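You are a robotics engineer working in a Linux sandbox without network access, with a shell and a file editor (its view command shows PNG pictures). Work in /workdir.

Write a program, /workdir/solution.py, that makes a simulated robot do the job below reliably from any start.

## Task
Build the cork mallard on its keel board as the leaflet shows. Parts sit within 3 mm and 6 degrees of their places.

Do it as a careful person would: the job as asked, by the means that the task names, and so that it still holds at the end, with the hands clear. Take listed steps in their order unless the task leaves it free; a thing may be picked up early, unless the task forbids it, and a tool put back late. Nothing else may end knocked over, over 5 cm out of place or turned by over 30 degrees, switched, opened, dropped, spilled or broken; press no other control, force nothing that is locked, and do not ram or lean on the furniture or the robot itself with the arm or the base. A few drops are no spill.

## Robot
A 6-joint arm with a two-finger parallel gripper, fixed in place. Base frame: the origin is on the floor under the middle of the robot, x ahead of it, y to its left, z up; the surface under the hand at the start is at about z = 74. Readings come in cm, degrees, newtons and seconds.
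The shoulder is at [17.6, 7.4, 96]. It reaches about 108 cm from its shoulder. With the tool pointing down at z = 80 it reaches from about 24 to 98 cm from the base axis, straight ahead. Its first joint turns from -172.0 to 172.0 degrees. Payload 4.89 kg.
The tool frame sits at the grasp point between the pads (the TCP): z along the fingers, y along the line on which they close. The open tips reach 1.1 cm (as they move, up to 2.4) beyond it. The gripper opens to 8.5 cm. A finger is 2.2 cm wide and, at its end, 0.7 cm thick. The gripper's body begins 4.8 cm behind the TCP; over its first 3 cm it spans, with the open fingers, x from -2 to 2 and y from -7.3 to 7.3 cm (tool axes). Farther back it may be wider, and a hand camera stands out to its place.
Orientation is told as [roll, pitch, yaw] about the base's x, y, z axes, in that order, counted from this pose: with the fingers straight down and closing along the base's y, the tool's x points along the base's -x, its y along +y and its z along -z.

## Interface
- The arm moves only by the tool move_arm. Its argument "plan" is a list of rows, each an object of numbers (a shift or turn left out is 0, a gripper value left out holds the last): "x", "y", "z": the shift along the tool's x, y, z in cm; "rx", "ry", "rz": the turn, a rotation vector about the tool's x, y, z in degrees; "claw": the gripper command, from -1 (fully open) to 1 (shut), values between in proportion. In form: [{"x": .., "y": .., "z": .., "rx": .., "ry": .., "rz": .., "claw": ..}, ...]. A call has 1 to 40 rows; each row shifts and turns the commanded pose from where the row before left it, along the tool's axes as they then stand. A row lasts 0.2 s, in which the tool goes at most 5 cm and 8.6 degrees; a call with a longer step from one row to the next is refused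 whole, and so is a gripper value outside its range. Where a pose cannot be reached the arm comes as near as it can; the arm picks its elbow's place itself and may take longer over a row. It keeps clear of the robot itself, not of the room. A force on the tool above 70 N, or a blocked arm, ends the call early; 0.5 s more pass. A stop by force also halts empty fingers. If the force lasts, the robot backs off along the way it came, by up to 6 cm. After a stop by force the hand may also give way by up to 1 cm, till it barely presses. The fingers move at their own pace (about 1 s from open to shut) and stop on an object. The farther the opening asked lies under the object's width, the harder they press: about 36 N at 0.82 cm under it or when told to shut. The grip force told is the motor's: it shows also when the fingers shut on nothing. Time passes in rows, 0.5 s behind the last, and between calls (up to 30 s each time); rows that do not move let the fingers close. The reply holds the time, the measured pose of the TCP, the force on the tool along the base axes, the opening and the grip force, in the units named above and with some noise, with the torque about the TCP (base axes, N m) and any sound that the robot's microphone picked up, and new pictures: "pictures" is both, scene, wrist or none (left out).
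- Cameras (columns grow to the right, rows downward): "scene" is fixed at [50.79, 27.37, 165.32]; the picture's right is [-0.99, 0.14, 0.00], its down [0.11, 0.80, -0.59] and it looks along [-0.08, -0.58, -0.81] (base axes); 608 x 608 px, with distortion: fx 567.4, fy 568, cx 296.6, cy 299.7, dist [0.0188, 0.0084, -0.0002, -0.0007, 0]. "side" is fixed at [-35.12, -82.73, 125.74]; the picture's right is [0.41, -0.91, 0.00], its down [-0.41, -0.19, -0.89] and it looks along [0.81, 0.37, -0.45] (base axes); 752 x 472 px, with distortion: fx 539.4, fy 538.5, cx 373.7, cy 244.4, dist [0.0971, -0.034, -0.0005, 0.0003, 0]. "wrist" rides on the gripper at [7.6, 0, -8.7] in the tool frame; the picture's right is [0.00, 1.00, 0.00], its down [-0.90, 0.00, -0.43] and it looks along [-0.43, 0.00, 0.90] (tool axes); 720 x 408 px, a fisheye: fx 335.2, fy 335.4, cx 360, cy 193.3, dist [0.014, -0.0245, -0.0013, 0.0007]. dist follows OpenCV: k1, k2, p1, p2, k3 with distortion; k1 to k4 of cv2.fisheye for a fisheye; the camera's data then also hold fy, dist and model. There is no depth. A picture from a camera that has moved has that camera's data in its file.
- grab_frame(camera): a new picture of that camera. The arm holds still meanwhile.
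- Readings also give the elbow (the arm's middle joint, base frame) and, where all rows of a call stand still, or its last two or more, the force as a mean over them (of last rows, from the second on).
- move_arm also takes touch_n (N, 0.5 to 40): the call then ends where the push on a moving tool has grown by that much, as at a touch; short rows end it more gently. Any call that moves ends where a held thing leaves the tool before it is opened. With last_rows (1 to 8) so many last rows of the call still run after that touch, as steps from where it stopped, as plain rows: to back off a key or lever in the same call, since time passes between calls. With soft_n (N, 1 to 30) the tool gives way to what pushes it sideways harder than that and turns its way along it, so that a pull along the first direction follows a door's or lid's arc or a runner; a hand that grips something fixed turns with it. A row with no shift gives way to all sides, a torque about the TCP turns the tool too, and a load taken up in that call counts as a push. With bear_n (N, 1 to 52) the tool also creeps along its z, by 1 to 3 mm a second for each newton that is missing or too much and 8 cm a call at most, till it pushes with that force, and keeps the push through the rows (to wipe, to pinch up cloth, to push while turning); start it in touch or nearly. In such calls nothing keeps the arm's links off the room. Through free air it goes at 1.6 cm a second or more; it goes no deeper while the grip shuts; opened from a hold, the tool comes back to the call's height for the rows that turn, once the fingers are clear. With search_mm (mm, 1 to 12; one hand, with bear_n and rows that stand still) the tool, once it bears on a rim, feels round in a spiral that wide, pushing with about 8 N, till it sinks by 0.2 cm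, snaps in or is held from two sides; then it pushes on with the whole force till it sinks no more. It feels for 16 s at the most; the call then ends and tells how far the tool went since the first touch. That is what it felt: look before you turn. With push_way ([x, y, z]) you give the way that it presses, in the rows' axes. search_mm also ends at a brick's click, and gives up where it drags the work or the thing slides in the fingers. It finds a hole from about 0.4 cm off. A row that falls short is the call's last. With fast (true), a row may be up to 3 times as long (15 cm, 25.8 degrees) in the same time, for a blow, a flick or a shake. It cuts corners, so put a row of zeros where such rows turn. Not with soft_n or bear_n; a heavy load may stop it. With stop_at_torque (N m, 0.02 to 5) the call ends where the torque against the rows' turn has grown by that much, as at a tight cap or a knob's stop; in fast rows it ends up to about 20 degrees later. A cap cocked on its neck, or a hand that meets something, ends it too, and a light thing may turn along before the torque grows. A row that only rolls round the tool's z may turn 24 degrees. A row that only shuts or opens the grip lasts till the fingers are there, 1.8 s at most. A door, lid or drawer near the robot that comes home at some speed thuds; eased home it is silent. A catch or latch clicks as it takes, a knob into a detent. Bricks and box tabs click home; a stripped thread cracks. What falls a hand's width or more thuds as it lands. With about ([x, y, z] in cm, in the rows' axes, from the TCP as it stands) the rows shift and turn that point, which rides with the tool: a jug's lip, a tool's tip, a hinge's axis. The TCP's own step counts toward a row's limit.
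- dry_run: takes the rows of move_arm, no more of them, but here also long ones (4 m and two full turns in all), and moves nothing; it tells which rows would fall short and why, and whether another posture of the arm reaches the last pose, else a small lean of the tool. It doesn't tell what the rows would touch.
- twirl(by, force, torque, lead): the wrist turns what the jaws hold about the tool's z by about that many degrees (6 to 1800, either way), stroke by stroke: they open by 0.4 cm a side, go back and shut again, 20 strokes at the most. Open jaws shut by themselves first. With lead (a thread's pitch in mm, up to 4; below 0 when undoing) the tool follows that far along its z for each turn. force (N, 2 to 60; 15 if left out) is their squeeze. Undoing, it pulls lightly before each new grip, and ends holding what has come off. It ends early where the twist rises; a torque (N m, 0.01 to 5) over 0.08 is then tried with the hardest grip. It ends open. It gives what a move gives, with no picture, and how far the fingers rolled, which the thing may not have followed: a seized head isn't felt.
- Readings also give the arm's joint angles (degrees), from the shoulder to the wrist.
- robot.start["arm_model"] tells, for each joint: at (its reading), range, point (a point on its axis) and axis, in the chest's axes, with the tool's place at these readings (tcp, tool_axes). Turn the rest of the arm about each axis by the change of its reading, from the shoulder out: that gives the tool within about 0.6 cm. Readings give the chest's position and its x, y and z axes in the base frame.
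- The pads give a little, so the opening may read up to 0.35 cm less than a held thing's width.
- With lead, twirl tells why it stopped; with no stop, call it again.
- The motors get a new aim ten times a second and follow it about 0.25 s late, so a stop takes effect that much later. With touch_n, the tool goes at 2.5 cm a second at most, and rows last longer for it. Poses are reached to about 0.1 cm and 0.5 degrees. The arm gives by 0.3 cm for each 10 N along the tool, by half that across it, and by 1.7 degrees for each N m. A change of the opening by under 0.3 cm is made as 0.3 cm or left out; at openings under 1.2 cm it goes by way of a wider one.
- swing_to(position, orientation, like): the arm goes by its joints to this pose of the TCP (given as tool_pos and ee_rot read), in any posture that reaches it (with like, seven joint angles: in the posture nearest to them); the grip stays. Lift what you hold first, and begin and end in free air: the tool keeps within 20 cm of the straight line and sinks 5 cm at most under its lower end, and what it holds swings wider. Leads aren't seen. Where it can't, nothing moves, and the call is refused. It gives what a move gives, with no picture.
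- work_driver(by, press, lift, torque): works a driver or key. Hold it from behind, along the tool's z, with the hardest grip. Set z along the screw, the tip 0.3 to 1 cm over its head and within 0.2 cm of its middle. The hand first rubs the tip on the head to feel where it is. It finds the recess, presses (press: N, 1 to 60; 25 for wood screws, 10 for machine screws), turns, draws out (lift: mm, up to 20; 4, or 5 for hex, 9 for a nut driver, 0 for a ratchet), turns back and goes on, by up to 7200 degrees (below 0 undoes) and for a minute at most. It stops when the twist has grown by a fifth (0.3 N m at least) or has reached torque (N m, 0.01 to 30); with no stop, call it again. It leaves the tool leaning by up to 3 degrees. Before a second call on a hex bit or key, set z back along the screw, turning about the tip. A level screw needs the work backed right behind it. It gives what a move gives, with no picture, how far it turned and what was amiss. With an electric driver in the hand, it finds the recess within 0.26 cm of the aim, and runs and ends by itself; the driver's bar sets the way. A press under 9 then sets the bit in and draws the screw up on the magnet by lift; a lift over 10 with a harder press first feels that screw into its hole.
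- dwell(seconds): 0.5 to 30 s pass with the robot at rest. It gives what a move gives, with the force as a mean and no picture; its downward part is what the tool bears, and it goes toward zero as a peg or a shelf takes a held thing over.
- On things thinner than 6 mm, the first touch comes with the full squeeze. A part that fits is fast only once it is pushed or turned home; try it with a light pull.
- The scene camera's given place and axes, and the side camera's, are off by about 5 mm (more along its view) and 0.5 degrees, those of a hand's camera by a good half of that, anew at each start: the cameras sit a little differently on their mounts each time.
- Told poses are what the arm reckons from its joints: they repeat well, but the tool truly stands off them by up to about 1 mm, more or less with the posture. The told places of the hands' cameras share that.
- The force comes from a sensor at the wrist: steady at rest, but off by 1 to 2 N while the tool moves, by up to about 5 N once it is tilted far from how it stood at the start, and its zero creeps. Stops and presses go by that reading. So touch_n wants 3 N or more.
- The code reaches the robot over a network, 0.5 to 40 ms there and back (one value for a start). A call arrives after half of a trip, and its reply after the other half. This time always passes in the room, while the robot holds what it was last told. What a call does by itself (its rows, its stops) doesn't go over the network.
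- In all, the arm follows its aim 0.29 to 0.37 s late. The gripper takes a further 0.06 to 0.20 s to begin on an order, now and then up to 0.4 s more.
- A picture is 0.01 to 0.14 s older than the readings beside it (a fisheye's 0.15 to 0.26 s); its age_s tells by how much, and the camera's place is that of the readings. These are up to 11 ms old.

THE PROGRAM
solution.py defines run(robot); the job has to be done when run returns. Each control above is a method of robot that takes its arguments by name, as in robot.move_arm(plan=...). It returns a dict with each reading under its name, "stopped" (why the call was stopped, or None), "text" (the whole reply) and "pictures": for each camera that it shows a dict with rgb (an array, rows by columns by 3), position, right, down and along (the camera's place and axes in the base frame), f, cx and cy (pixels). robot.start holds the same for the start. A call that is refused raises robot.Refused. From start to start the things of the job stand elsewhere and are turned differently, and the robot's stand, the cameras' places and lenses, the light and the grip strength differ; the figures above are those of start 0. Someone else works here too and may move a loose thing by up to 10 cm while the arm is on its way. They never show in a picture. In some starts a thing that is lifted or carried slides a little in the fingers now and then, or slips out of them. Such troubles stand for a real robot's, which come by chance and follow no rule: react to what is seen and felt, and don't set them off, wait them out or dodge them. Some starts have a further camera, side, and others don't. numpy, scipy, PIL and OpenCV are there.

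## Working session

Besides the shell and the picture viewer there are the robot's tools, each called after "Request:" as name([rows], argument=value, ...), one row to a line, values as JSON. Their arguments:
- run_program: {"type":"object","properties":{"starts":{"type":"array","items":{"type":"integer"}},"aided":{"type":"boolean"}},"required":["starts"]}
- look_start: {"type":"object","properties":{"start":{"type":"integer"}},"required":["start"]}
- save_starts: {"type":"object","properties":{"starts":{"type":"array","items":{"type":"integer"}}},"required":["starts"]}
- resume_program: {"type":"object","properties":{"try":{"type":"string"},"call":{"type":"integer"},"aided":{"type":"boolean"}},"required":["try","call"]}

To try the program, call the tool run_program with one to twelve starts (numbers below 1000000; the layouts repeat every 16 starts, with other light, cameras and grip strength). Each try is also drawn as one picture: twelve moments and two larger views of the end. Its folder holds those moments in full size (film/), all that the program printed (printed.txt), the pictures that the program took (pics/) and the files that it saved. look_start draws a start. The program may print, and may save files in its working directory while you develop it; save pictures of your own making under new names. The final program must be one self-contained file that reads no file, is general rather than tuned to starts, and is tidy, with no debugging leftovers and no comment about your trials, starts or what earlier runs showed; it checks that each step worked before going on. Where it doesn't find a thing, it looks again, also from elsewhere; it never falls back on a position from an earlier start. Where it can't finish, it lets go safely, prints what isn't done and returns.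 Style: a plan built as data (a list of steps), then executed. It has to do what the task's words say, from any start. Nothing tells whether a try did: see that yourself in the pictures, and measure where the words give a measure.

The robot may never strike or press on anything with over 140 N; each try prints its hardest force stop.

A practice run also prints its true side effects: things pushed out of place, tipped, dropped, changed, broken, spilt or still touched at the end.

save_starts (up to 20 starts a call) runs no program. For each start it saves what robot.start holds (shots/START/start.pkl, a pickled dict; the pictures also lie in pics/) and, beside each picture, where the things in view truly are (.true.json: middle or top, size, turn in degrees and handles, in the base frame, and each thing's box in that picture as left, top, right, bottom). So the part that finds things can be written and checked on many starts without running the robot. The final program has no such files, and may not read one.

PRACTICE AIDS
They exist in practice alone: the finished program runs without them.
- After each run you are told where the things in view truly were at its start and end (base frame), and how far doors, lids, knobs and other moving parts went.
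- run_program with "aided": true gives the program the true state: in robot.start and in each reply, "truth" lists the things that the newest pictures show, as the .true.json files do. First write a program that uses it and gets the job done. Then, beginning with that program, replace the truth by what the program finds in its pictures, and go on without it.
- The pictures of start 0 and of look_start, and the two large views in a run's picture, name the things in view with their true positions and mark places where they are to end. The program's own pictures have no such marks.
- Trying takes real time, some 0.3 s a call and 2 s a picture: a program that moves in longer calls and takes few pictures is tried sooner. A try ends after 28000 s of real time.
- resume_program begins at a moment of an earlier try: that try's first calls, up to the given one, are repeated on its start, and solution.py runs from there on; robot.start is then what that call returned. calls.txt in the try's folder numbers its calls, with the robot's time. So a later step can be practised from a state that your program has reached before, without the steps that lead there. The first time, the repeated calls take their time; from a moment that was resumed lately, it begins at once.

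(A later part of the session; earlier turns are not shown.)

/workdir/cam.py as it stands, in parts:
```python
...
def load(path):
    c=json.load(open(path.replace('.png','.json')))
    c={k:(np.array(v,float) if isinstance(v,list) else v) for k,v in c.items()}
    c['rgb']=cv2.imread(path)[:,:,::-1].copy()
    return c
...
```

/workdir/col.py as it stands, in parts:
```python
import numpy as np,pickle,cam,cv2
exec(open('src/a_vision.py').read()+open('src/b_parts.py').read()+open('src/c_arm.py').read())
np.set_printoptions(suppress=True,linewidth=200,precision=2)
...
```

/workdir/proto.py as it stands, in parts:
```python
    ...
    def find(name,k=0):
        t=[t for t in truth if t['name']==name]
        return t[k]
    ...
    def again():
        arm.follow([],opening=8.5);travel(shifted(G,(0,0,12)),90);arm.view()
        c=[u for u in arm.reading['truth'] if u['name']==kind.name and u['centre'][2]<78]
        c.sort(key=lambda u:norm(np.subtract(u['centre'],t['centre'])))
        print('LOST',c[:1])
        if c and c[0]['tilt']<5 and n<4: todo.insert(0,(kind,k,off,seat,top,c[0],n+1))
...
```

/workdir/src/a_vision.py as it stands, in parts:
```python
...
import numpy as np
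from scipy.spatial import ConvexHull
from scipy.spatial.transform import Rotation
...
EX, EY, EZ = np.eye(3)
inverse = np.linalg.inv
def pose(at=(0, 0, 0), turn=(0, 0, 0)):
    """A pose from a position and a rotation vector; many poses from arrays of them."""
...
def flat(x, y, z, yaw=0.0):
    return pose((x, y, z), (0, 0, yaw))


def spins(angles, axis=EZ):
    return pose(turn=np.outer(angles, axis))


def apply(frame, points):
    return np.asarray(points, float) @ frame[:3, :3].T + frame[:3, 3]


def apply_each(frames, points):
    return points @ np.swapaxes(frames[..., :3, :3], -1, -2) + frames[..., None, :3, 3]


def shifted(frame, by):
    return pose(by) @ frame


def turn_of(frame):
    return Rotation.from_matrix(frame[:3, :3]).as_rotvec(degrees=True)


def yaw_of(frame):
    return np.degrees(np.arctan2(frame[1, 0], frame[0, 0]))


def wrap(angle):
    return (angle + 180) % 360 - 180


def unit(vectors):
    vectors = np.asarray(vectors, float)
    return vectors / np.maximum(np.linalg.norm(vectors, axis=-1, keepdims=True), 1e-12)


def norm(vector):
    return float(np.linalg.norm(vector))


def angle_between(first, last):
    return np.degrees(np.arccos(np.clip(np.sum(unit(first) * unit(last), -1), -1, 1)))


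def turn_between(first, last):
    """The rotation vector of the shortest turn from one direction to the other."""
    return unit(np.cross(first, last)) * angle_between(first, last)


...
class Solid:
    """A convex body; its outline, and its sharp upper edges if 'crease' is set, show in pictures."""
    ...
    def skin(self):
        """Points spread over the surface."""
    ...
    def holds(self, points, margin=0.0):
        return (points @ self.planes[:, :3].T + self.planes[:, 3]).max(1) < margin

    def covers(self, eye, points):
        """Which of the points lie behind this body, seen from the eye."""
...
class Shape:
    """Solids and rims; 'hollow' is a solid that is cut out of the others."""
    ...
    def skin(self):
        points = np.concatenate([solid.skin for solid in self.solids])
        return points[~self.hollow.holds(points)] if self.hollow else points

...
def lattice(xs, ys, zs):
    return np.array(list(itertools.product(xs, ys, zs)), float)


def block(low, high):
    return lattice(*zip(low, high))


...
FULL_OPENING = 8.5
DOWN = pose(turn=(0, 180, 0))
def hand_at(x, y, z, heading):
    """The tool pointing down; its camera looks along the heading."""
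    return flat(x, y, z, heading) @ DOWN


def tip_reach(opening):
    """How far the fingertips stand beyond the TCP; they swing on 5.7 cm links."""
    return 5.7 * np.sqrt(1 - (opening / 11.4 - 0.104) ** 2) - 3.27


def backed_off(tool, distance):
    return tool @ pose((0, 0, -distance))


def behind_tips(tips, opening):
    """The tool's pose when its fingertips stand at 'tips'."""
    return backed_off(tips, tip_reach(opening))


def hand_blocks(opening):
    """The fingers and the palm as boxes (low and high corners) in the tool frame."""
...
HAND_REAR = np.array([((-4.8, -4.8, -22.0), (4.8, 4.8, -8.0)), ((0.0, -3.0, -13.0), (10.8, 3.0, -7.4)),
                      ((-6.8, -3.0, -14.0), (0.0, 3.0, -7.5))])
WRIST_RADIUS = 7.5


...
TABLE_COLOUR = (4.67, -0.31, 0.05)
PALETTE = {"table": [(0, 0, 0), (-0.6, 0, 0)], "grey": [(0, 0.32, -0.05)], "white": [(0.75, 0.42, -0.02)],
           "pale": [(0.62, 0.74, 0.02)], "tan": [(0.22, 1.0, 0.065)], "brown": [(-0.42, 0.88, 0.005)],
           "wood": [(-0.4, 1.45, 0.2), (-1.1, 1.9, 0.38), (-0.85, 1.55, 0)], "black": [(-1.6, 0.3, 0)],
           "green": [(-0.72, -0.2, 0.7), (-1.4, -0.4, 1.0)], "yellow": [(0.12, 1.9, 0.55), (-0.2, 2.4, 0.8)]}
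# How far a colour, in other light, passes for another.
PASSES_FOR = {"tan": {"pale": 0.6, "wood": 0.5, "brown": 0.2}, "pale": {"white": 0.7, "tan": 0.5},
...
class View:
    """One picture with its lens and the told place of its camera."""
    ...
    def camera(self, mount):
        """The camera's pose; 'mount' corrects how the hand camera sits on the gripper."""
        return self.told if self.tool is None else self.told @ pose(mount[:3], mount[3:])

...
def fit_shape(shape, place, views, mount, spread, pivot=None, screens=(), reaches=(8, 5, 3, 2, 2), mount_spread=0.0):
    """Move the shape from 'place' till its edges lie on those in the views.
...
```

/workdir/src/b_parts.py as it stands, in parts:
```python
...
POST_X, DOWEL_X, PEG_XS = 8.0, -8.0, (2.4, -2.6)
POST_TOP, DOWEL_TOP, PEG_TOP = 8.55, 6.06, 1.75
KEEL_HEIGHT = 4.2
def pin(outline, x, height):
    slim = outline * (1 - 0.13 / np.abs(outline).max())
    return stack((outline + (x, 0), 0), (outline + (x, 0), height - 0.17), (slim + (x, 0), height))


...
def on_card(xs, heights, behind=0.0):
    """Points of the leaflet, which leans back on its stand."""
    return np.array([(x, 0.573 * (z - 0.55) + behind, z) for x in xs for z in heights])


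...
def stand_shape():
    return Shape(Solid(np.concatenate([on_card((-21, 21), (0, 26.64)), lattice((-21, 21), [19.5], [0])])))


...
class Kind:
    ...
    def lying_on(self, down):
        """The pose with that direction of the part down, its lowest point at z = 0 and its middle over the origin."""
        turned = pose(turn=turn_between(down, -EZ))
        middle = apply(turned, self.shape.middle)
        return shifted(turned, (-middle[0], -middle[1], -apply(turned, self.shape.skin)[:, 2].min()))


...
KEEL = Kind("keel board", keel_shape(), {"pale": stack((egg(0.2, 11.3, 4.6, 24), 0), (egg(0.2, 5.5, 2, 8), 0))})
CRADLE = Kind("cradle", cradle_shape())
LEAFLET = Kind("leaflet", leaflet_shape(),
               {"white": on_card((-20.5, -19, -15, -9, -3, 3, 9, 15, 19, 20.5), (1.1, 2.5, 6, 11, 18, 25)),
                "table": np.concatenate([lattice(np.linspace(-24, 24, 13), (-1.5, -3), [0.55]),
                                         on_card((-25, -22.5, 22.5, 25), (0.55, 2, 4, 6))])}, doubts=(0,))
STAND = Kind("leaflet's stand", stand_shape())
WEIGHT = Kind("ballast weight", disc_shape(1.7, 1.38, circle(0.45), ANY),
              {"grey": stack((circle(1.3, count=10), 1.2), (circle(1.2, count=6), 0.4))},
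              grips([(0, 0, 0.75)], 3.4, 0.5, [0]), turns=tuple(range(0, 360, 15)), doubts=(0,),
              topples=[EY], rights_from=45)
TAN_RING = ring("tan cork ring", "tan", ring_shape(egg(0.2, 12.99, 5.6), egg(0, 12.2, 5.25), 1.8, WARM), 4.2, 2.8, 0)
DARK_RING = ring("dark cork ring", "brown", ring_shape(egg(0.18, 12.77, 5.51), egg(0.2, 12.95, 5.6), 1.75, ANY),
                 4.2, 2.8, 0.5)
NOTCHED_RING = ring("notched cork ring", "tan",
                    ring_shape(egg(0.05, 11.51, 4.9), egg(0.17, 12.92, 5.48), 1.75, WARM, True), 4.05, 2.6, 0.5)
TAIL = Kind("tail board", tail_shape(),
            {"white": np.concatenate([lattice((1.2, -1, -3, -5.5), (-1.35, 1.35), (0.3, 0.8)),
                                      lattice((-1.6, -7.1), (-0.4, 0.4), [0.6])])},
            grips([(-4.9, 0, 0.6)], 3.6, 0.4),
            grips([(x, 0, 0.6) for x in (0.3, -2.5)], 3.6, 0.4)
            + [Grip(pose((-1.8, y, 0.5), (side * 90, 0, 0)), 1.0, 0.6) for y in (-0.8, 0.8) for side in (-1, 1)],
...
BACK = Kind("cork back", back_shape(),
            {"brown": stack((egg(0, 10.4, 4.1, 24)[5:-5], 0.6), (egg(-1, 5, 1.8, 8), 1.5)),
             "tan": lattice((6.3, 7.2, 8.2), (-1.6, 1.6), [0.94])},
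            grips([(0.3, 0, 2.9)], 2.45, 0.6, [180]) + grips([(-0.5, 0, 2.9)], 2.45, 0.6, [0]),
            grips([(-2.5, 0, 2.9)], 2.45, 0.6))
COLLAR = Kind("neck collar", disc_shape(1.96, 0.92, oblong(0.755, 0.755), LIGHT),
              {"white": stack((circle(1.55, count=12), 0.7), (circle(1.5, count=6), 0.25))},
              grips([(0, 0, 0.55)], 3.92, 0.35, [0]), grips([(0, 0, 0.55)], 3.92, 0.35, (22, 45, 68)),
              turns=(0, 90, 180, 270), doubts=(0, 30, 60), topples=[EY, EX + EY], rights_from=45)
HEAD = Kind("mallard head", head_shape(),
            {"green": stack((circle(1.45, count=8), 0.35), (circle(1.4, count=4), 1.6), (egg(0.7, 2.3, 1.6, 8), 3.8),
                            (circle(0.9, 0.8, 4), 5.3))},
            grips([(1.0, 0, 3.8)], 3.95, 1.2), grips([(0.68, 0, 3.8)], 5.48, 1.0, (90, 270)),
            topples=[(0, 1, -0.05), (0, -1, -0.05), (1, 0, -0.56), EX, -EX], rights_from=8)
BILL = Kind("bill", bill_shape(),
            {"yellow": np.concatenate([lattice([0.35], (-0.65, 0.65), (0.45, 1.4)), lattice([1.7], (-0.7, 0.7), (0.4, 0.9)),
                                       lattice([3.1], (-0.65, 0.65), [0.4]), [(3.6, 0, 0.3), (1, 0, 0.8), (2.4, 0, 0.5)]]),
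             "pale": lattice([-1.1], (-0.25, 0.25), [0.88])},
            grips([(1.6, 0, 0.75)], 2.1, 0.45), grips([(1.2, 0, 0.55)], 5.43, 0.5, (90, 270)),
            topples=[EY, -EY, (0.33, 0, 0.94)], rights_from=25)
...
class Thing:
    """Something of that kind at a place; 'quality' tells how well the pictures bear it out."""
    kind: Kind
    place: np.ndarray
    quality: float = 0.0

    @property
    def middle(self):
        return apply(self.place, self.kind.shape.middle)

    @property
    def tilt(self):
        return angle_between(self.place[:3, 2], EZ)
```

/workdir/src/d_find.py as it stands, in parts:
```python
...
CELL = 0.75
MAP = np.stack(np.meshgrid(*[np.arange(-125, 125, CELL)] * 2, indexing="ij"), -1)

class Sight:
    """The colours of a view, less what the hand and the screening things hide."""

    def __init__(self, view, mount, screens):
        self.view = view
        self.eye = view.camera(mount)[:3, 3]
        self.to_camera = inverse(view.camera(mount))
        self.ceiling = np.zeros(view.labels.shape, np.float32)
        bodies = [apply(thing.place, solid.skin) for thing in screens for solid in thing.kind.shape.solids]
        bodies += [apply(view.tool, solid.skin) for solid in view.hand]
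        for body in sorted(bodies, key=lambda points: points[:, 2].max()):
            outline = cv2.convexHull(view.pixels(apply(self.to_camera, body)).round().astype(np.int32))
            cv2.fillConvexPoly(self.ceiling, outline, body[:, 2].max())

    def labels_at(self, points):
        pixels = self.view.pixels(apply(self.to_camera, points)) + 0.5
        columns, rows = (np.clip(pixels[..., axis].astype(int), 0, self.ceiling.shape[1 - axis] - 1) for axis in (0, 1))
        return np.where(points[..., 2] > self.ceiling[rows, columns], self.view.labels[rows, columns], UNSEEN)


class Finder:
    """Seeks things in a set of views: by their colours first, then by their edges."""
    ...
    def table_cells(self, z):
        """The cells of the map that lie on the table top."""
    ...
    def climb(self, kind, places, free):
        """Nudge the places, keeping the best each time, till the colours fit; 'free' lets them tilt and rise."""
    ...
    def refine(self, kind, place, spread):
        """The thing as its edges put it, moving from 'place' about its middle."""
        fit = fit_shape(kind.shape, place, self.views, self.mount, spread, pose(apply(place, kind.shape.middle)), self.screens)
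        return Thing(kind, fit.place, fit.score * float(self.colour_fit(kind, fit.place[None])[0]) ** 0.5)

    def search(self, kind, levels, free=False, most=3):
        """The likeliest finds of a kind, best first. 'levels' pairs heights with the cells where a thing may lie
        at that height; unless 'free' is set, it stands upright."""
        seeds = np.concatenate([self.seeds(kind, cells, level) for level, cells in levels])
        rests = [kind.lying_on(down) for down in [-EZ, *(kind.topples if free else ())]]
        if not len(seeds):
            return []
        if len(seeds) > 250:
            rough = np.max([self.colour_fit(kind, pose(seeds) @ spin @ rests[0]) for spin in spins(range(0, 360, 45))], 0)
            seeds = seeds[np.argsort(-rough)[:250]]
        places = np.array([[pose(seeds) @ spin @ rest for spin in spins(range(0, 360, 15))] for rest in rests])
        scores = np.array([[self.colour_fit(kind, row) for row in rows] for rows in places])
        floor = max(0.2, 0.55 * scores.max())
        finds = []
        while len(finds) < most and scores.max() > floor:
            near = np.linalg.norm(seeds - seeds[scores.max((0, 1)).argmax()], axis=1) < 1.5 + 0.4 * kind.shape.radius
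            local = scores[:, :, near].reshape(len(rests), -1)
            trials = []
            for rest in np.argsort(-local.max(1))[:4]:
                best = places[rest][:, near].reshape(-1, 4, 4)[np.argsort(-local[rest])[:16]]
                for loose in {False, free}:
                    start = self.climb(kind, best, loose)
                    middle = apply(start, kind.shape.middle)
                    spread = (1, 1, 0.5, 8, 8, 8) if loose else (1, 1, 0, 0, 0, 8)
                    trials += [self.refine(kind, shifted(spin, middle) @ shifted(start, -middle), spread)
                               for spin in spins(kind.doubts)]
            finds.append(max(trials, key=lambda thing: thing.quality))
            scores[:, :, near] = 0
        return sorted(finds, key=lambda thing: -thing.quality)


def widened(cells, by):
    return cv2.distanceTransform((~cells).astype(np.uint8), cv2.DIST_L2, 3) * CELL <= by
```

```bash
cd /workdir; python - <<'E'
p='src/a_vision.py';s=open(p).read()
s=s.replace('''"yellow": [(0.12, 1.9, 0.55), (-0.2, 2.4, 0.8)]}''','''
           "yellow": [(0.2, 1.5, 0.36), (0.1, 1.9, 0.53), (-0.2, 2.45, 0.8)]}''').replace('''(-1.4, -0.4, 1.0)], \n''','''(-1.4, -0.45, 0.9)],\n''').replace('"grey": [(0, 0.32, -0.05)]','"grey": [(0.05, 0.32, -0.05)]')
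s=s.replace('WRIST_RADIUS = 7.5\n','')
open(p,'w').write(s)
p='src/b_parts.py';s=open(p).read()
s=s.replace('''    return Shape(Solid(np.concatenate([on_card((-21, 21), (0, 26.64)), lattice((-21, 21), [19.5], [0])])))
''','''    return Shape(*[Solid(np.concatenate([on_card((x, x + 10.5), (0.55, 26.64)), lattice((x, x + 10.5), (0, 19.5), [0])]))
                   for x in (-21, -10.5, 0, 10.5)])
''')
open(p,'w').write(s)
p='src/d_find.py';s=open(p).read()
a=s.index('def widened');w=s[a:];s=s[:a].rstrip()+'\n'
s=s.replace('class Sight:','''def distances_from(cells):
    return cv2.distanceTransform((~cells).astype(np.uint8), cv2.DIST_L2, 5) * CELL


def cells_of(points):
    cells = np.zeros(MAP.shape[:2], bool)
    cells[tuple(np.clip(np.round((points[:, :2] - MAP[0, 0]) / CELL).astype(int), 0, len(MAP) - 1).T)] = True
    return cells


def cells_near(point, radius):
    return np.linalg.norm(MAP - point[:2], axis=-1) < radius


class Sight:''')
a=s.index('            trials = []');b=s.index('        return sorted(finds')
s=s[:a]+'''            trials = []
            for rest in np.argsort(-local.max(1))[:4]:
                best = places[rest][:, near].reshape(-1, 4, 4)[np.argsort(-local[rest])[:16]]
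                trials += self.close_in(kind, best, False) + (self.close_in(kind, best, True) if free else [])
            finds.append(max(trials, key=lambda thing: thing.quality))
            scores[:, :, near] = 0
'''+s[b:]
s=s.replace('''    def search(self''','''    def close_in(self, kind, places, free):
        """What the best of these rough places leads to, turned each way that its colours leave in doubt."""
        start = self.climb(kind, places, free)
        middle = apply(start, kind.shape.middle)
        things = [self.refine(kind, shifted(spin, middle) @ shifted(start, -middle),
                              (1, 1, 0.5, 8, 8, 8) if free else (1, 1, 0, 0, 0, 8)) for spin in spins(kind.doubts)]
        return [Thing(kind, thing.place, thing.quality * (0.92 if free else 1)) for thing in things]

    def search(self''')
open(p,'w').write(s)
E
mv src/c_arm.py src/e_arm.py; cat > src/e_arm.py <<'E'


# ---------------------------------------------------------------- the arm

def tool_pose(reading):
    result = pose(reading["tool_pos"])
    result[:3, :3] = Rotation.from_euler("xyz", reading["ee_rot"], degrees=True).as_matrix() @ DOWN[:3, :3]
    return result


class Arm:
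    """Knows the arm's build, keeps track of its commanded pose ('aim') and turns poses into rows."""

    def __init__(self, robot):
        self.robot = robot
        model = robot.start["arm_model"]
        chest = np.asarray(robot.start["chest position"], float)
        points, axes = np.asarray(model["point"]) + chest, np.asarray(model["axis"])
        self.base = points[0]
        self.upper_arm, self.forearm = (norm(np.cross(points[b] - points[a], axes[1])) for a, b in ((1, 3), (3, 4)))
        self.offset = (points[6] - points[0]) @ axes[1]
        self.link = abs((points[6] - points[5]) @ axes[5])
        self.hand = (model["tcp"] + chest - points[5]) @ axes[6]
        self.roll_limit = model["range"][6][1] - 4
        self.claw = 1 - 2 * min(robot.start["gripper_width"] / FULL_OPENING, 1)
        self.read(robot.start)
        self.aim = self.tool

    def read(self, reading):
        self.reading = reading
        self.tool = tool_pose(reading)
        self.opening = reading["gripper_width"]
        self.force = np.asarray(reading.get("mean force", reading["contact_force"]), float)

    def posture(self, tool):
        """For a tool pose: the wrist (from the base), the first joint's angle, the elbow's axis and the wrist's link."""
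        wrist = tool[:3, 3] - self.hand * tool[:3, 2] - self.base
        swing = np.arctan2(wrist[1], wrist[0]) - np.arcsin(min(self.offset / np.hypot(*wrist[:2]), 1))
        axis = np.array([-np.sin(swing), np.cos(swing), 0])
        return wrist, np.degrees(swing), axis, unit(np.cross(axis, tool[:3, 2]))

    def spare(self, tool):
        """How much reach is left."""
        wrist, _, axis, link = self.posture(tool)
        return self.upper_arm + self.forearm - norm(np.cross(wrist + self.link * link, axis))

    def roll(self, tool):
        """The last joint's angle."""
        link = self.posture(tool)[3]
        return np.degrees(np.arctan2(-link @ tool[:3, 1], link @ tool[:3, 0]))

    def reaches(self, tool):
        return self.spare(tool) > 0.6 and abs(self.roll(tool)) < self.roll_limit

    def inward(self, tool, distance):
        return shifted(tool, distance * unit((self.base - tool[:3, 3]) * (1, 1, 0)))

    def within_reach(self, tool):
        """The pose, drawn toward the base as far as needed."""
        for _ in range(40):
            if self.spare(tool) > 0.6:
                break
            tool = self.inward(tool, 1)
        return tool

    def balls(self, tool):
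        """The middles and radii of balls that hold the wrist and the forearm."""
        wrist, _, axis, link = self.posture(tool)
        bend = wrist + self.link * link
        end = bend - (bend @ axis) * axis
        cosine = min((end @ end + self.forearm ** 2 - self.upper_arm ** 2) / (2 * norm(end) * self.forearm), 1)
        to_elbow = np.cross(unit(end), axis) * np.sqrt(1 - cosine ** 2) - unit(end) * cosine
        middles = [wrist, bend, (bend + end) / 2] + [end + length * to_elbow for length in (0, 8, 16, 24, 32)]
        return self.base + middles, np.array([7.3] * 4 + [6.2] * 4)

    def heading(self, tool):
        """The tool's heading, counted so that the last joint stays in its range between any two, and its lean."""
        lean = turn_between(-EZ, tool[:3, 2])
        rough = self.posture(tool)[1] - self.roll(tool)
        return rough + wrap(yaw_of(pose(turn=-lean) @ tool @ DOWN) - rough), lean

    def between(self, first, last, step):
        """Poses on the straight way from the first (left out) to the last, a row apart."""
        start, end = (np.hstack([tool[:3, 3], *self.heading(tool)]) for tool in (first, last))
        change = end - start
        count = int(np.ceil(max(norm(change[:3]) / step, (abs(change[3]) + norm(change[4:])) / 8.2, 1e-3)))
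        rows = np.linspace(start, end, count + 1)[1:]
        return list(pose(rows[:, :3], rows[:, 4:]) @ spins(rows[:, 3]) @ DOWN)

    def follow(self, poses, **options):
        """Go through the poses, a row each; False if the arm was stopped on the way."""
        for first in range(0, len(poses), 40):
            path = [self.aim] + poses[first:first + 40]
            steps = [inverse(before) @ after for before, after in zip(path, path[1:])]
            rows = [dict(zip(("x", "y", "z", "rx", "ry", "rz", "claw"),
                             np.round([*step[:3, 3], *turn_of(step), self.claw], 5).tolist())) for step in steps]
            self.read(self.robot.move_arm(plan=rows, **options))
            self.aim = path[-1]
            if self.reading["stopped"]:
                self.aim = self.tool
                if "row's line" in self.reading["stopped"]:
                    way = unit(path[-1][:3, 3] - path[0][:3, 3])
                    nearest = min(path, key=lambda tool: norm(tool[:3, 3] - self.tool[:3, 3]))
                    self.aim = shifted(nearest, way * ((self.tool[:3, 3] - nearest[:3, 3]) @ way))
                return False
        return True

    def move(self, *targets, step=4.5, **options):
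        """Go straight to each target in turn, halting at each; False if the arm was stopped on the way."""
        poses = []
        for first, last in zip((self.aim,) + targets, targets):
            poses += self.between(first, last, step) + [last]
        return self.follow(poses, **options)

    def trim(self):
        """In free air, take the commanded pose to lie within the arm's usual error of the measured one."""
        shift, turn = self.tool[:3, 3] - self.aim[:3, 3], turn_of(self.tool @ inverse(self.aim))
        aim = pose(turn=turn - np.clip(turn, -0.45, 0.45)) @ self.aim
        aim[:3, 3] = self.aim[:3, 3] + shift - np.clip(shift, -0.12, 0.12)
        self.aim = aim

    def rest(self, **options):
        self.follow([self.aim] * 2, **options)

    def set_opening(self, opening):
        claw = float(np.clip(1 - 2 * opening / FULL_OPENING, -1, 1))
        if claw != self.claw:
            self.claw = claw
            self.rest()

    def view(self):
        """A new picture of the hand camera."""
        self.rest(pictures="wrist")
        return View(self.reading["pictures"]["wrist"], self.tool, self.opening)
E
cat > src/f_bench.py <<'E'


# ---------------------------------------------------------------- what is on the table, and the room it leaves

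TABLE_Z = 74.0
FAR = 3.0  # gaps wider than this count as this


class Load(NamedTuple):
    """A part in the fingers: its pose in the tool frame, and its width between them."""
    part: Thing
    hold: np.ndarray
    width: float


class Bench:
    """What is known to be on the table."""

    def __init__(self, kinds):
        self.top = TABLE_Z
        self.cells = None
        self.wanted = list(kinds)
        self.leaflet, self.built, self.loose = [], [], []

    @property
    def standing(self):
        return self.leaflet + self.built

    def latest(self, kind):
        return [thing for thing in self.built if thing.kind is kind][-1]

    def points(self, but=None):
        return np.concatenate([np.zeros((0, 3))] + [apply(thing.place, thing.kind.shape.skin)
                                                    for thing in self.standing + self.loose if thing is not but])

    def levels(self, cells):
        """The heights at which a fallen part may lie within those cells: on the table, or on other things."""
        points = np.concatenate([apply(thing.place, thing.kind.shape.skin) for thing in self.built + self.loose])
        return [(self.top, cells)] + [(z, cells & (distances_from(cells_of(points[points[:, 2] > z - 0.8])) < 3))
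                                      for z in np.arange(self.top + 1.4, points[:, 2].max() + 0.8, 1.4)]

    def take_in(self, finds):
        """Note the best finds of loose parts; a part that wasn't seen stays listed where it was."""
        taken = []
        for thing in sorted(finds, key=lambda find: -find.quality) + self.loose:
            alike = sum(other.kind is thing.kind for other in taken)
            if alike < self.wanted.count(thing.kind) and not any(overlap(thing, other) for other in taken):
                taken.append(thing)
        self.loose = taken

    def add_to_duck(self, part):
        self.loose = [thing for thing in self.loose if thing is not part]
        self.wanted.remove(part.kind)
        self.built.append(part)


def overlap(first, second):
    """Whether two finds take up the same room."""
    def share_within(one, other):
        points = apply(inverse(other.place) @ one.place, one.kind.shape.skin[::10])
        inside = np.any([solid.holds(points, 0.3) for solid in other.kind.shape.solids], 0)
        return np.mean(inside & ~other.kind.shape.hollow.holds(points) if other.kind.shape.hollow else inside)

    return norm(first.middle - second.middle) < 20 and max(share_within(first, second), share_within(second, first)) > 0.35


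def gap_to_boxes(boxes, points):
    points = points[((points > boxes[:, 0].min(0) - FAR) & (points < boxes[:, 1].max(0) + FAR)).all(1)]
    outside = np.maximum(np.maximum(boxes[:, :1] - points, points - boxes[:, 1:]), 0)
    return np.sqrt(np.sum(outside ** 2, -1).min(initial=FAR ** 2))


def lowest_of_hand(tools, opening):
    """The height of the hand's lowest corner, for one tool pose or many."""
    corners = np.concatenate([block(*box) for box in [*hand_blocks(opening), *HAND_REAR]])
    return apply_each(tools, corners)[..., 2].min(-1)


class Room:
    """Measures how much room the arm and its load have, among all things but the given one."""

    def __init__(self, arm, bench, but=None):
        self.arm, self.top, self.points = arm, bench.top, bench.points(but)
        self.tree = KDTree(self.points)

    def gap(self, tool, opening, load=None):
        """The least distance to other things; for the wrist and forearm, to the table too."""
        middles, radii = self.arm.balls(tool)
        gaps = [(np.minimum(self.tree.query(middles, distance_upper_bound=12)[0], middles[:, 2] - self.top) - radii).min(),
                gap_to_boxes(np.concatenate([hand_blocks(opening), HAND_REAR]), apply(inverse(tool), self.points))]
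        if load:
            shape = load.part.kind.shape
            gaps.append(gap_to_boxes(np.array([(shape.low, shape.high)]), apply(inverse(tool @ load.hold), self.points)))
        return min(gaps)

    def height(self, tool, opening, load=None):
        """How far the hand and its load are above the table."""
        lowest = lowest_of_hand(tool, opening)
        if load:
            lowest = min(lowest, apply(tool @ load.hold, load.part.kind.shape.corners)[:, 2].min())
        return lowest - self.top

    def route(self, start, target, opening, load, step):
        """Stops on a clear way to the target: up, across over the loose parts, and down."""
        arm = self.arm

        def along(stops):
            return [tool for first, last in zip(stops, stops[1:]) for tool in arm.between(first, last, step)]

        def least_gap(poses, enough):
            return min([enough] + [self.gap(tool, opening, load) if arm.spare(tool) > 0.3 else -1 for tool in poses])

        if norm(start[:3, 3] - target[:3, 3]) < 12 and least_gap(along([start, target])[:-1], 1.2) >= 1.2:
            return [target]
        best, best_merit = None, -np.inf
        for lift, draw in sorted(itertools.product(range(0, 30, 2), (0, 10, 20)), key=sum):
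            first, last = (arm.within_reach(shifted(end, EZ * max(TRAVEL_HEIGHT + lift - self.height(end, opening, load), 0)))
                           for end in (start, target))
            stops = [first, arm.inward(first, draw), arm.inward(last, draw), last] if draw else [first, last]
            crossing = along(stops)[:-1]
            merit = least_gap(crossing, 1.6) + 3 * least_gap(along([start, first])[:-1] + along([last, target])[:-1], 0.3)
            merit += min([0] + [self.height(tool, opening, load) - 4 for tool in crossing])
            if merit > best_merit + 0.05:
                best, best_merit = stops + [target], merit
            if merit > 2.45:
                break
        return best
E
sed -i 's/^FAR = 3.0 .*/TRAVEL_HEIGHT = 7.5  # clears the tallest loose part\n&/' src/f_bench.py
sed -i 's/from scipy.spatial import ConvexHull/from scipy.spatial import ConvexHull, KDTree/' src/a_vision.py
cat > src/g_plan.py <<'E'


# ---------------------------------------------------------------- the plan

class Step(NamedTuple):
    """Fit a part: its seat on an earlier part, the way it goes there, and its holes, each with the distance from
    the seat at which it meets its pin."""
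    kind: Kind
    onto: Kind
    seat: tuple
    way: np.ndarray
    holes: list


def onto_pins(kind, x, z, *pins):
    return Step(kind, KEEL, (x, 0, z), -EZ, [((pin_x - x, 0, 0), top - z) for pin_x, top in pins])


POST, DOWEL = (POST_X, POST_TOP), (DOWEL_X, DOWEL_TOP)
PLAN = [
    onto_pins(WEIGHT, PEG_XS[0], 0, (PEG_XS[0], PEG_TOP)),
    onto_pins(WEIGHT, PEG_XS[1], 0, (PEG_XS[1], PEG_TOP)),
    onto_pins(TAN_RING, 0, 0, POST, DOWEL),
    onto_pins(DARK_RING, 0, 1.75, POST, DOWEL),
    onto_pins(NOTCHED_RING, 0, 3.48, POST, DOWEL),
    onto_pins(TAIL, DOWEL_X, 4.18, DOWEL),
    onto_pins(BACK, 0, 5.17, POST),
    onto_pins(COLLAR, POST_X, 6.05, POST),
    onto_pins(HEAD, POST_X, 6.96, POST),
    Step(BILL, HEAD, (3.42, 0, 2.57), -EX, [((-1.5, 0, 0.876), 1.5)]),
]
E
cat > src/h_build.py <<'E'


# ---------------------------------------------------------------- choosing grips and places to set things down

GRIP_PLAY = 1.6  # how much wider than a part the fingers open to take it
APPROACH = 4.0
MOST_LEAN = 56.0


class Grasp(NamedTuple):
    tool: np.ndarray
    load: Load
    cost: float


class Landing(NamedTuple):
    """How to let go of a part over the origin: the tool's pose, and how the part will then lie."""
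    tool: np.ndarray
    place: np.ndarray
    cost: float


def grasps_of(part, grips, pitches, rolls, table):
    """The ways to take the part that keep the hand off the table, the most natural first."""
    turn, pitch, roll, slide, share = np.array(list(itertools.product(
        part.kind.turns, pitches, rolls, (0, -0.5, 0.5), (1, 0.6)))).T
    found = []
    for number, grip in enumerate(grips):
        reach = np.column_stack([slide, 0 * slide, share * grip.depth - tip_reach(grip.width)])
        tools = part.place @ spins(turn) @ grip.frame @ spins(pitch, EY) @ spins(roll, EX) @ pose(reach)
        lean = angle_between(tools[:, :3, 2], -EZ)
        costs = lean / 15 + np.abs(pitch) / 30 + np.abs(roll) / 4 + 3 * np.abs(slide) + 3 * (1 - share)
        costs += 4 * np.abs(tools[:, 2, 1]) + (number >= len(part.kind.grips))
        usable = lean < MOST_LEAN
        for opening in (grip.width, grip.width + GRIP_PLAY):
            usable[usable] = lowest_of_hand(tools[usable], opening) > table + 0.12
        found += [Grasp(tool, Load(part, hold, grip.width), cost) for tool, hold, cost
                  in zip(tools[usable], inverse(tools[usable]) @ part.place, costs[usable])]
    return sorted(found, key=lambda grasp: grasp.cost)


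def landings_of(load):
    """The ways to set the load down upright, or at least more upright than it lay, the best first."""
    kind, tool = load.part.kind, inverse(load.hold)
    found = []
    for down in [-EZ, *kind.topples]:
        tilt = angle_between(down, -EZ)
        if tilt > max(load.part.tilt - 25, 1):
            continue
        toward_tool = turn_between(down, tool[:3, 2])
        for slant in np.unique(np.minimum(np.array([0, 0.5, 1]) * kind.rights_from, norm(toward_tool))):
            held = kind.lying_on(apply(pose(turn=slant * unit(toward_tool)), down)) @ tool
            drop = max(0.15 - lowest_of_hand(held, load.width + 1), 0)
            lean = norm(toward_tool) - slant
            if lean < MOST_LEAN and drop < 0.8:
                found.append(Landing(shifted(held, drop * EZ), kind.lying_on(down),
                                     lean / 15 + slant / 15 + 3 * drop + tilt / 15))
    return sorted(found, key=lambda landing: landing.cost)


def cheapest(options, full_cost):
    """Of options sorted by their own cost, the one whose full cost is least; None if that is endless for all."""
    best, least = None, np.inf
    for option in options:
        if option.cost >= least:
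            break
        cost = full_cost(option)
        if cost < least:
            best, least = option, cost
    return best


def crowding(gap, least):
    """The cost of having only that much room."""
    return np.inf if gap < least else 4 * max(0.7 - gap, 0)


# ---------------------------------------------------------------- doing the work

class Trouble(Exception):
    """A try at a step went wrong, and the step begins again."""


class Builder:
    TRIES = 9
    SURVEY_HEIGHT = 32.0
    # Places to look from (ahead, to the left, heading), counted from the keel board as seen from the base.
    SURVEYS = [[(-10, 25, -12), (-10, 0, 0), (-10, -25, 12)], [(4, -30, 70), (2, 0, 150), (4, 30, -70), (-24, 0, 0)]]
    # Small sideways shifts to try in turn where a hole doesn't take its pin.
    NUDGES = [(0, 0), (-0.13, 0), (0, 0.13), (0, -0.13), (0.13, 0), (-0.17, 0.17), (0.17, -0.17), (-0.17, -0.17),
              (0.17, 0.17)]

    def __init__(self, robot, plan):
        self.robot = robot
        self.arm = Arm(robot)
        self.bench = Bench(step.kind for step in plan)
        self.mount = np.zeros(6)
        self.load = None

    # ---- moving

    def room(self):
        return Room(self.arm, self.bench, self.load and self.load.part)

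    def move(self, *targets, **options):
        """As Arm.move, and watching that the load stays in the fingers."""
        arrived = self.arm.move(*targets, **options)
        self.watch_load()
        return arrived

    def watch_load(self):
        stop = self.arm.reading["stopped"] or ""
        if self.load and (self.arm.opening < self.load.width / 2 or "left the tool" in stop):
            part, self.load = self.load.part, None
            part.place = pose((*self.arm.tool[:2, 3], self.bench.top)) @ part.kind.lying_on(-EZ)
            part.quality = 0.0
            raise Trouble("it slipped from the fingers")

    def travel(self, target):
        step = 3.0 if self.load else 4.5
        if not self.move(*self.room().route(self.arm.aim, target, self.arm.opening, self.load, step), step=step):
            raise Trouble("the arm was stopped on its way")
        self.arm.trim()

    def withdraw(self, distance):
        """Draw the hand back along its fingers."""
        self.move(self.arm.within_reach(backed_off(self.arm.aim, distance)), step=2.0)

    def turning(self, first, last):
        """The cost of turning the hand from one pose to the other."""
        return abs(self.arm.heading(first)[0] - self.arm.heading(last)[0]) / 360

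    # ---- looking

    def look_from(self, tool):
        self.travel(tool)
        self.arm.set_opening(FULL_OPENING)
        return self.arm.view()

    def can_look_from(self, tool, room):
        return self.arm.reaches(tool) and room.gap(tool, FULL_OPENING) > 1.2 and room.height(tool, FULL_OPENING) > 3

    def look_round(self, point, distance, count):
        """Views of a point from up to 'count' sides."""
        room, views = self.room(), []
        sideways = unit(np.cross(point - self.arm.base, EZ))
        tools = [pose(point, lean * sideways) @ hand_at(0, 0, distance + farther, heading)
                 for farther in (0, 5, 10) for lean in (0, 15, 30, 45) for heading in range(0, 360, 30)]
        costs = np.repeat(np.add.outer([0, 1.5, 3], [0, 1, 2, 3]), 12)
        for _ in range(count):
            for number in np.argsort(costs + [self.turning(self.arm.aim, tool) for tool in tools]):
                eye = apply(tools[number], HAND_CAMERA)
                hidden = any(solid.covers(apply(inverse(thing.place), eye), apply(inverse(thing.place), [point]))[0]
                             and not solid.holds(apply(inverse(thing.place), [point]), 0.5)[0]
                             for thing in self.bench.standing for solid in thing.kind.shape.solids)
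                if (not hidden and all(norm(eye - view.told[:3, 3]) > 10 for view in views)
                        and self.can_look_from(tools[number], room)):
                    views.append(self.look_from(tools[number]))
                    break
        return views

    def survey(self, centre, spots):
        """Views of the whole table from above everything on it."""
        outward = np.degrees(np.arctan2(centre[1], centre[0]))
        frame = flat(*centre[:2], self.bench.top + self.SURVEY_HEIGHT, outward)
        tools = [self.arm.within_reach(frame @ hand_at(x, y, 0, heading)) for x, y, heading in spots]
        if norm(tools[0][:3, 3] - self.arm.aim[:3, 3]) > norm(tools[-1][:3, 3] - self.arm.aim[:3, 3]):
            tools.reverse()
        return [self.look_from(tool) for tool in tools if self.arm.reaches(tool)]

    def finder(self, views):
        return Finder(views, self.mount, self.bench.standing)

    def take_stock(self, finder, fallen=()):
        """Note the upright parts that the views show, and the given finds of a fallen one."""
        level = [(self.bench.top, distances_from(self.bench.cells) < 8)]
        finds = [thing for kind in dict.fromkeys(self.bench.wanted) for thing in finder.search(kind, level)]
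        self.bench.take_in([thing for thing in [*finds, *fallen] if thing.quality > 0.35])

    # ---- getting the bearings

    def place_leaflet(self, finder, cells, guesses=()):
        finds = finder.search(LEAFLET, [(self.bench.top + LEAFLET.shape.low[2], distances_from(cells) < 20)], most=4)
        finds += [finder.refine(LEAFLET, guess.place, (2, 2, 0, 0, 0, 3), (24, 16, 8, 4, 2)) for guess in guesses]
        best = max(finds, key=lambda thing: thing.quality, default=None)
        if best and best.quality > 0.4 and not any(norm(guess.place[:3, 3] - best.place[:3, 3]) > 6 for guess in guesses):
            self.bench.leaflet = [Thing(STAND, best.place)]

    def seek_keel(self, finder, cells):
        finds = finder.search(KEEL, [(self.bench.top + KEEL_HEIGHT + KEEL.shape.low[2], cells)])
        return finds[0].place if finds and finds[0].quality > 0.3 else None

    def stand_keel(self, place):
        self.bench.built = [Thing(CRADLE, place), Thing(KEEL, place)]
        self.bench.top = place[2, 3] - KEEL_HEIGHT

    def get_bearings(self):
        """Find the table, the leaflet, the keel board and the parts."""
        bench = self.bench
        finder = Finder([View(self.robot.grab_frame(camera="scene")["pictures"]["scene"])], self.mount)
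        cells = finder.table_cells(bench.top)
        self.place_leaflet(finder, cells)
        keel = self.seek_keel(finder, cells)
        centre = keel[:3, 3] if keel is not None else MAP[cells].mean(0) if cells.any() else self.arm.aim[:3, 3]
        self.move(shifted(self.arm.aim, EZ * max(bench.top + self.SURVEY_HEIGHT - self.arm.aim[2, 3], 0)))
        views = []
        for spots in self.SURVEYS:
            views += self.survey(centre, spots)
            finder = Finder(views, self.mount)
            bench.cells = finder.table_cells(bench.top)
            keel = self.seek_keel(finder, bench.cells)
            if keel is not None:
                break
        else:
            raise Trouble("the keel board wasn't found")
        self.stand_keel(keel)
        self.place_leaflet(finder, bench.cells, bench.leaflet)
        views += self.measure_keel(keel)
        self.place_leaflet(Finder(views, self.mount), bench.cells, bench.leaflet)
        self.take_stock(self.finder(views))

    def measure_keel(self, keel):
        """Measure the keel board by sight and by touch, and with it how the hand camera is mounted."""
        arm, views = self.arm, []
        tools = [next((tool for tool in keel @ hand_at(x, 0, z, heading) @ spins((0, 15, -15)) if arm.reaches(tool)), None)
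                 for x, z, heading in ((3, 12, 0), (0, 13, 90), (-3, 12, 180), (0, 13, 270))]
        tools = sorted((tool for tool in tools if tool is not None), key=arm.roll)
        views = [self.look_from(tool) for tool in tools]
        reaches = (16, 10, 6, 4, 3, 2, 2)
        fit = fit_shape(KEEL.shape, keel, views, self.mount, (1, 1, 1, 0, 0, 3), reaches=reaches, mount_spread=0.5)
        if fit.score < 0.6:
            raise Trouble("the keel board wasn't where it was seen")
        self.stand_keel(keel := fit.place)
        heading = min((180, 0), key=lambda turn: not arm.reaches(keel @ hand_at(0, 0, 0, turn)))
        tips = behind_tips(keel @ hand_at(np.mean(PEG_XS), 0, 0, heading), 0)
        self.travel(backed_off(tips, 10))
        arm.set_opening(0)
        self.move(backed_off(tips, 2.5), step=2.0)
        touched = not self.move(backed_off(tips, -1.2), step=0.2, touch_n=4)
        height = arm.tool[2, 3] - tip_reach(arm.opening)
        self.move(backed_off(tips, 3.5))
        self.move(shifted(backed_off(tips, 3.5), -2 * tips[:3, 0] * -1))
        views.append(arm.view())
        if not touched or abs(height - keel[2, 3]) > 1:
            raise Trouble("the keel board wasn't felt where it was seen")
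        fit = fit_shape(KEEL.shape, shifted(keel, EZ * (height - keel[2, 3])), views, fit.mount, (1, 1, 0, 0, 0, 3),
                        reaches=reaches, mount_spread=1.0)
        self.mount = fit.mount
        self.stand_keel(fit.place)
        return views
E
```

```text
(no output)
```

```bash
cd /workdir; wc -l src/*; tail -40 src/h_build.py; cat src/d_find.py; grep -n "yellow" src/a_vision.py
```

```text
  468 src/a_vision.py
  200 src/b_parts.py
  143 src/d_find.py
  134 src/e_arm.py
  128 src/f_bench.py
   31 src/g_plan.py
  250 src/h_build.py
 1354 total
            keel = self.seek_keel(finder, bench.cells)
            if keel is not None:
                break
        else:
            raise Trouble("the keel board wasn't found")
        self.stand_keel(keel)
        self.place_leaflet(finder, bench.cells, bench.leaflet)
        views += self.measure_keel(keel)
        self.place_leaflet(Finder(views, self.mount), bench.cells, bench.leaflet)
        self.take_stock(self.finder(views))

    def measure_keel(self, keel):
        """Measure the keel board by sight and by touch, and with it how the hand camera is mounted."""
        arm, views = self.arm, []
        tools = [next((tool for tool in keel @ hand_at(x, 0, z, heading) @ spins((0, 15, -15)) if arm.reaches(tool)), None)
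                 for x, z, heading in ((3, 12, 0), (0, 13, 90), (-3, 12, 180), (0, 13, 270))]
        tools = sorted((tool for tool in tools if tool is not None), key=arm.roll)
        views = [self.look_from(tool) for tool in tools]
        reaches = (16, 10, 6, 4, 3, 2, 2)
        fit = fit_shape(KEEL.shape, keel, views, self.mount, (1, 1, 1, 0, 0, 3), reaches=reaches, mount_spread=0.5)
        if fit.score < 0.6:
            raise Trouble("the keel board wasn't where it was seen")
        self.stand_keel(keel := fit.place)
        heading = min((180, 0), key=lambda turn: not arm.reaches(keel @ hand_at(0, 0, 0, turn)))
        tips = behind_tips(keel @ hand_at(np.mean(PEG_XS), 0, 0, heading), 0)
        self.travel(backed_off(tips, 10))
        arm.set_opening(0)
        self.move(backed_off(tips, 2.5), step=2.0)
        touched = not self.move(backed_off(tips, -1.2), step=0.2, touch_n=4)
        height = arm.tool[2, 3] - tip_reach(arm.opening)
        self.move(backed_off(tips, 3.5))
        self.move(shifted(backed_off(tips, 3.5), -2 * tips[:3, 0] * -1))
        views.append(arm.view())
        if not touched or abs(height - keel[2, 3]) > 1:
            raise Trouble("the keel board wasn't felt where it was seen")
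        fit = fit_shape(KEEL.shape, shifted(keel, EZ * (height - keel[2, 3])), views, fit.mount, (1, 1, 0, 0, 0, 3),
                        reaches=reaches, mount_spread=1.0)
        self.mount = fit.mount
        self.stand_keel(fit.place)
        return views


# ---------------------------------------------------------------- finding things

CELL = 0.75
MAP = np.stack(np.meshgrid(*[np.arange(-125, 125, CELL)] * 2, indexing="ij"), -1)


def distances_from(cells):
    return cv2.distanceTransform((~cells).astype(np.uint8), cv2.DIST_L2, 5) * CELL


def cells_of(points):
    cells = np.zeros(MAP.shape[:2], bool)
    cells[tuple(np.clip(np.round((points[:, :2] - MAP[0, 0]) / CELL).astype(int), 0, len(MAP) - 1).T)] = True
    return cells


def cells_near(point, radius):
    return np.linalg.norm(MAP - point[:2], axis=-1) < radius


class Sight:
    """The colours of a view, less what the hand and the screening things hide."""

    def __init__(self, view, mount, screens):
        self.view = view
        self.eye = view.camera(mount)[:3, 3]
        self.to_camera = inverse(view.camera(mount))
        self.ceiling = np.zeros(view.labels.shape, np.float32)
        bodies = [apply(thing.place, solid.skin) for thing in screens for solid in thing.kind.shape.solids]
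        bodies += [apply(view.tool, solid.skin) for solid in view.hand]
        for body in sorted(bodies, key=lambda points: points[:, 2].max()):
            outline = cv2.convexHull(view.pixels(apply(self.to_camera, body)).round().astype(np.int32))
            cv2.fillConvexPoly(self.ceiling, outline, body[:, 2].max())

    def labels_at(self, points):
        pixels = self.view.pixels(apply(self.to_camera, points)) + 0.5
        columns, rows = (np.clip(pixels[..., axis].astype(int), 0, self.ceiling.shape[1 - axis] - 1) for axis in (0, 1))
        return np.where(points[..., 2] > self.ceiling[rows, columns], self.view.labels[rows, columns], UNSEEN)


class Finder:
    """Seeks things in a set of views: by their colours first, then by their edges."""

    def __init__(self, views, mount, screens=()):
        self.views, self.mount, self.screens = views, mount, screens
        self.sights = [Sight(view, mount, screens) for view in views]
        self.chance = np.random.default_rng(0)

    def colour_map(self, colour, cells, z):
        """For the given cells of the map, in what share of the views that colour shows there at height z."""
        labels = np.array([sight.labels_at(at_height(MAP[cells], z)) for sight in self.sights])
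        shares = np.zeros(cells.shape, np.float32)
        shares[cells] = likeness(colour)[labels].sum(0) / np.maximum((labels != UNSEEN).sum(0), 1)
        return shares

    def table_cells(self, z):
        """The cells of the map that lie on the table top."""
        blue = (self.colour_map("table", np.ones(MAP.shape[:2], bool), z) > 0.6).astype(np.uint8)
        count, patches, sizes, _ = cv2.connectedComponentsWithStats(cv2.morphologyEx(blue, cv2.MORPH_OPEN, np.ones((3, 3))))
        cells = np.zeros_like(blue)
        if count > 1:
            largest = patches == 1 + sizes[1:, cv2.CC_STAT_AREA].argmax()
            cv2.fillConvexPoly(cells, cv2.convexHull(cv2.findNonZero(largest.astype(np.uint8))), 1)
        return cells > 0

    def colour_fit(self, kind, places):
        """For each place, how well the part shows in its colours there with other colours round it."""
        shape, count = kind.shape, len(kind.marks)
        marks, corners = apply_each(places, kind.marks), apply_each(places, shape.corners)
        right, seen, spilt, beside = np.zeros((4, len(places)))
        for sight in self.sights:
            labels = sight.labels_at(marks)
            right += kind.credits[np.arange(count), labels].sum(1)
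            seen += (labels != UNSEEN).sum(1)
            line = unit(marks.mean(1) - sight.eye)
            sideways = unit(np.cross(line, EX))
            ways = circle(1, count=14) @ np.stack([sideways, np.cross(line, sideways)], 1)
            outmost = np.take_along_axis(corners, (ways @ np.swapaxes(corners, 1, 2)).argmax(2)[..., None], 1)
            labels = sight.labels_at(outmost + (0.35 + 0.04 * shape.radius) * ways)
            spilt += kind.credits[0, labels].sum(1)
            beside += (labels != UNSEEN).sum(1)
        return right / np.maximum(seen + 2, 0.75 * count) * (1 - 0.7 * (spilt + 0.5) / (beside + 1))

    def seeds(self, kind, cells, level):
        """Spots at that level where the part's main colour gathers."""
        size = int(min((kind.shape.high - kind.shape.low)[:2]) / CELL) | 1
        shares = cv2.blur(self.colour_map(next(iter(kind.colours)), cells, level + kind.marks[:, 2].mean()
                                          - kind.shape.low[2]), (size, size))
        stride = 1 + size // 9
        shares, spots = (shares * cells)[::stride, ::stride].ravel(), MAP[::stride, ::stride].reshape(-1, 2)
        best = np.argsort(-shares)[:900]
        return at_height(spots[best[shares[best] > 0.25]], level)

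    def climb(self, kind, places, free):
        """Nudge the places, keeping the best each time, till the colours fit; 'free' lets them tilt and rise."""
        scale = np.array([1, 1, free, 0, 0, 0]) * (0.35 + 0.05 * kind.shape.radius) + np.array([0, 0, 0, free, free, 1]) * 7
        for share in (1.0, 1.0, 0.8, 0.6, 0.4, 0.25):
            copies = np.repeat(places, 16 if free else 10, 0)
            nudges = self.chance.normal(size=(len(copies), 6)) * scale * share
            middles = apply_each(copies, kind.shape.middle[None])[:, 0]
            places = np.concatenate([places, pose(middles + nudges[:, :3], nudges[:, 3:]) @ pose(-middles) @ copies])
            places = places[np.argsort(-self.colour_fit(kind, places))[:8]]
        return places[0]

    def refine(self, kind, place, spread):
        """The thing as its edges put it, moving from 'place' about its middle."""
        fit = fit_shape(kind.shape, place, self.views, self.mount, spread, pose(apply(place, kind.shape.middle)), self.screens)
        return Thing(kind, fit.place, fit.score * float(self.colour_fit(kind, fit.place[None])[0]) ** 0.5)

    def close_in(self, kind, places, free):
        """What the best of these rough places leads to, turned each way that its colours leave in doubt."""
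        start = self.climb(kind, places, free)
        middle = apply(start, kind.shape.middle)
        things = [self.refine(kind, shifted(spin, middle) @ shifted(start, -middle),
                              (1, 1, 0.5, 8, 8, 8) if free else (1, 1, 0, 0, 0, 8)) for spin in spins(kind.doubts)]
        return [Thing(kind, thing.place, thing.quality * (0.92 if free else 1)) for thing in things]

    def search(self, kind, levels, free=False, most=3):
        """The likeliest finds of a kind, best first. 'levels' pairs heights with the cells where a thing may lie
        at that height; unless 'free' is set, it stands upright."""
        seeds = np.concatenate([self.seeds(kind, cells, level) for level, cells in levels])
        rests = [kind.lying_on(down) for down in [-EZ, *(kind.topples if free else ())]]
        if not len(seeds):
            return []
        if len(seeds) > 250:
            rough = np.max([self.colour_fit(kind, pose(seeds) @ spin @ rests[0]) for spin in spins(range(0, 360, 45))], 0)
            seeds = seeds[np.argsort(-rough)[:250]]
        places = np.array([[pose(seeds) @ spin @ rest for spin in spins(range(0, 360, 15))] for rest in rests])
        scores = np.array([[self.colour_fit(kind, row) for row in rows] for rows in places])
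        floor = max(0.2, 0.55 * scores.max())
        finds = []
        while len(finds) < most and scores.max() > floor:
            near = np.linalg.norm(seeds - seeds[scores.max((0, 1)).argmax()], axis=1) < 1.5 + 0.4 * kind.shape.radius
            local = scores[:, :, near].reshape(len(rests), -1)
            trials = []
            for rest in np.argsort(-local.max(1))[:4]:
                best = places[rest][:, near].reshape(-1, 4, 4)[np.argsort(-local[rest])[:16]]
                trials += self.close_in(kind, best, False) + (self.close_in(kind, best, True) if free else [])
            finds.append(max(trials, key=lambda thing: thing.quality))
            scores[:, :, near] = 0
        return sorted(finds, key=lambda thing: -thing.quality)
289:           "yellow": [(0.2, 1.5, 0.36), (0.1, 1.9, 0.53), (-0.2, 2.45, 0.8)]}
292:              "brown": {"wood": 0.6, "black": 0.4}, "white": {"pale": 0.4, "grey": 0.3}, "yellow": {"wood": 0.2}}
```

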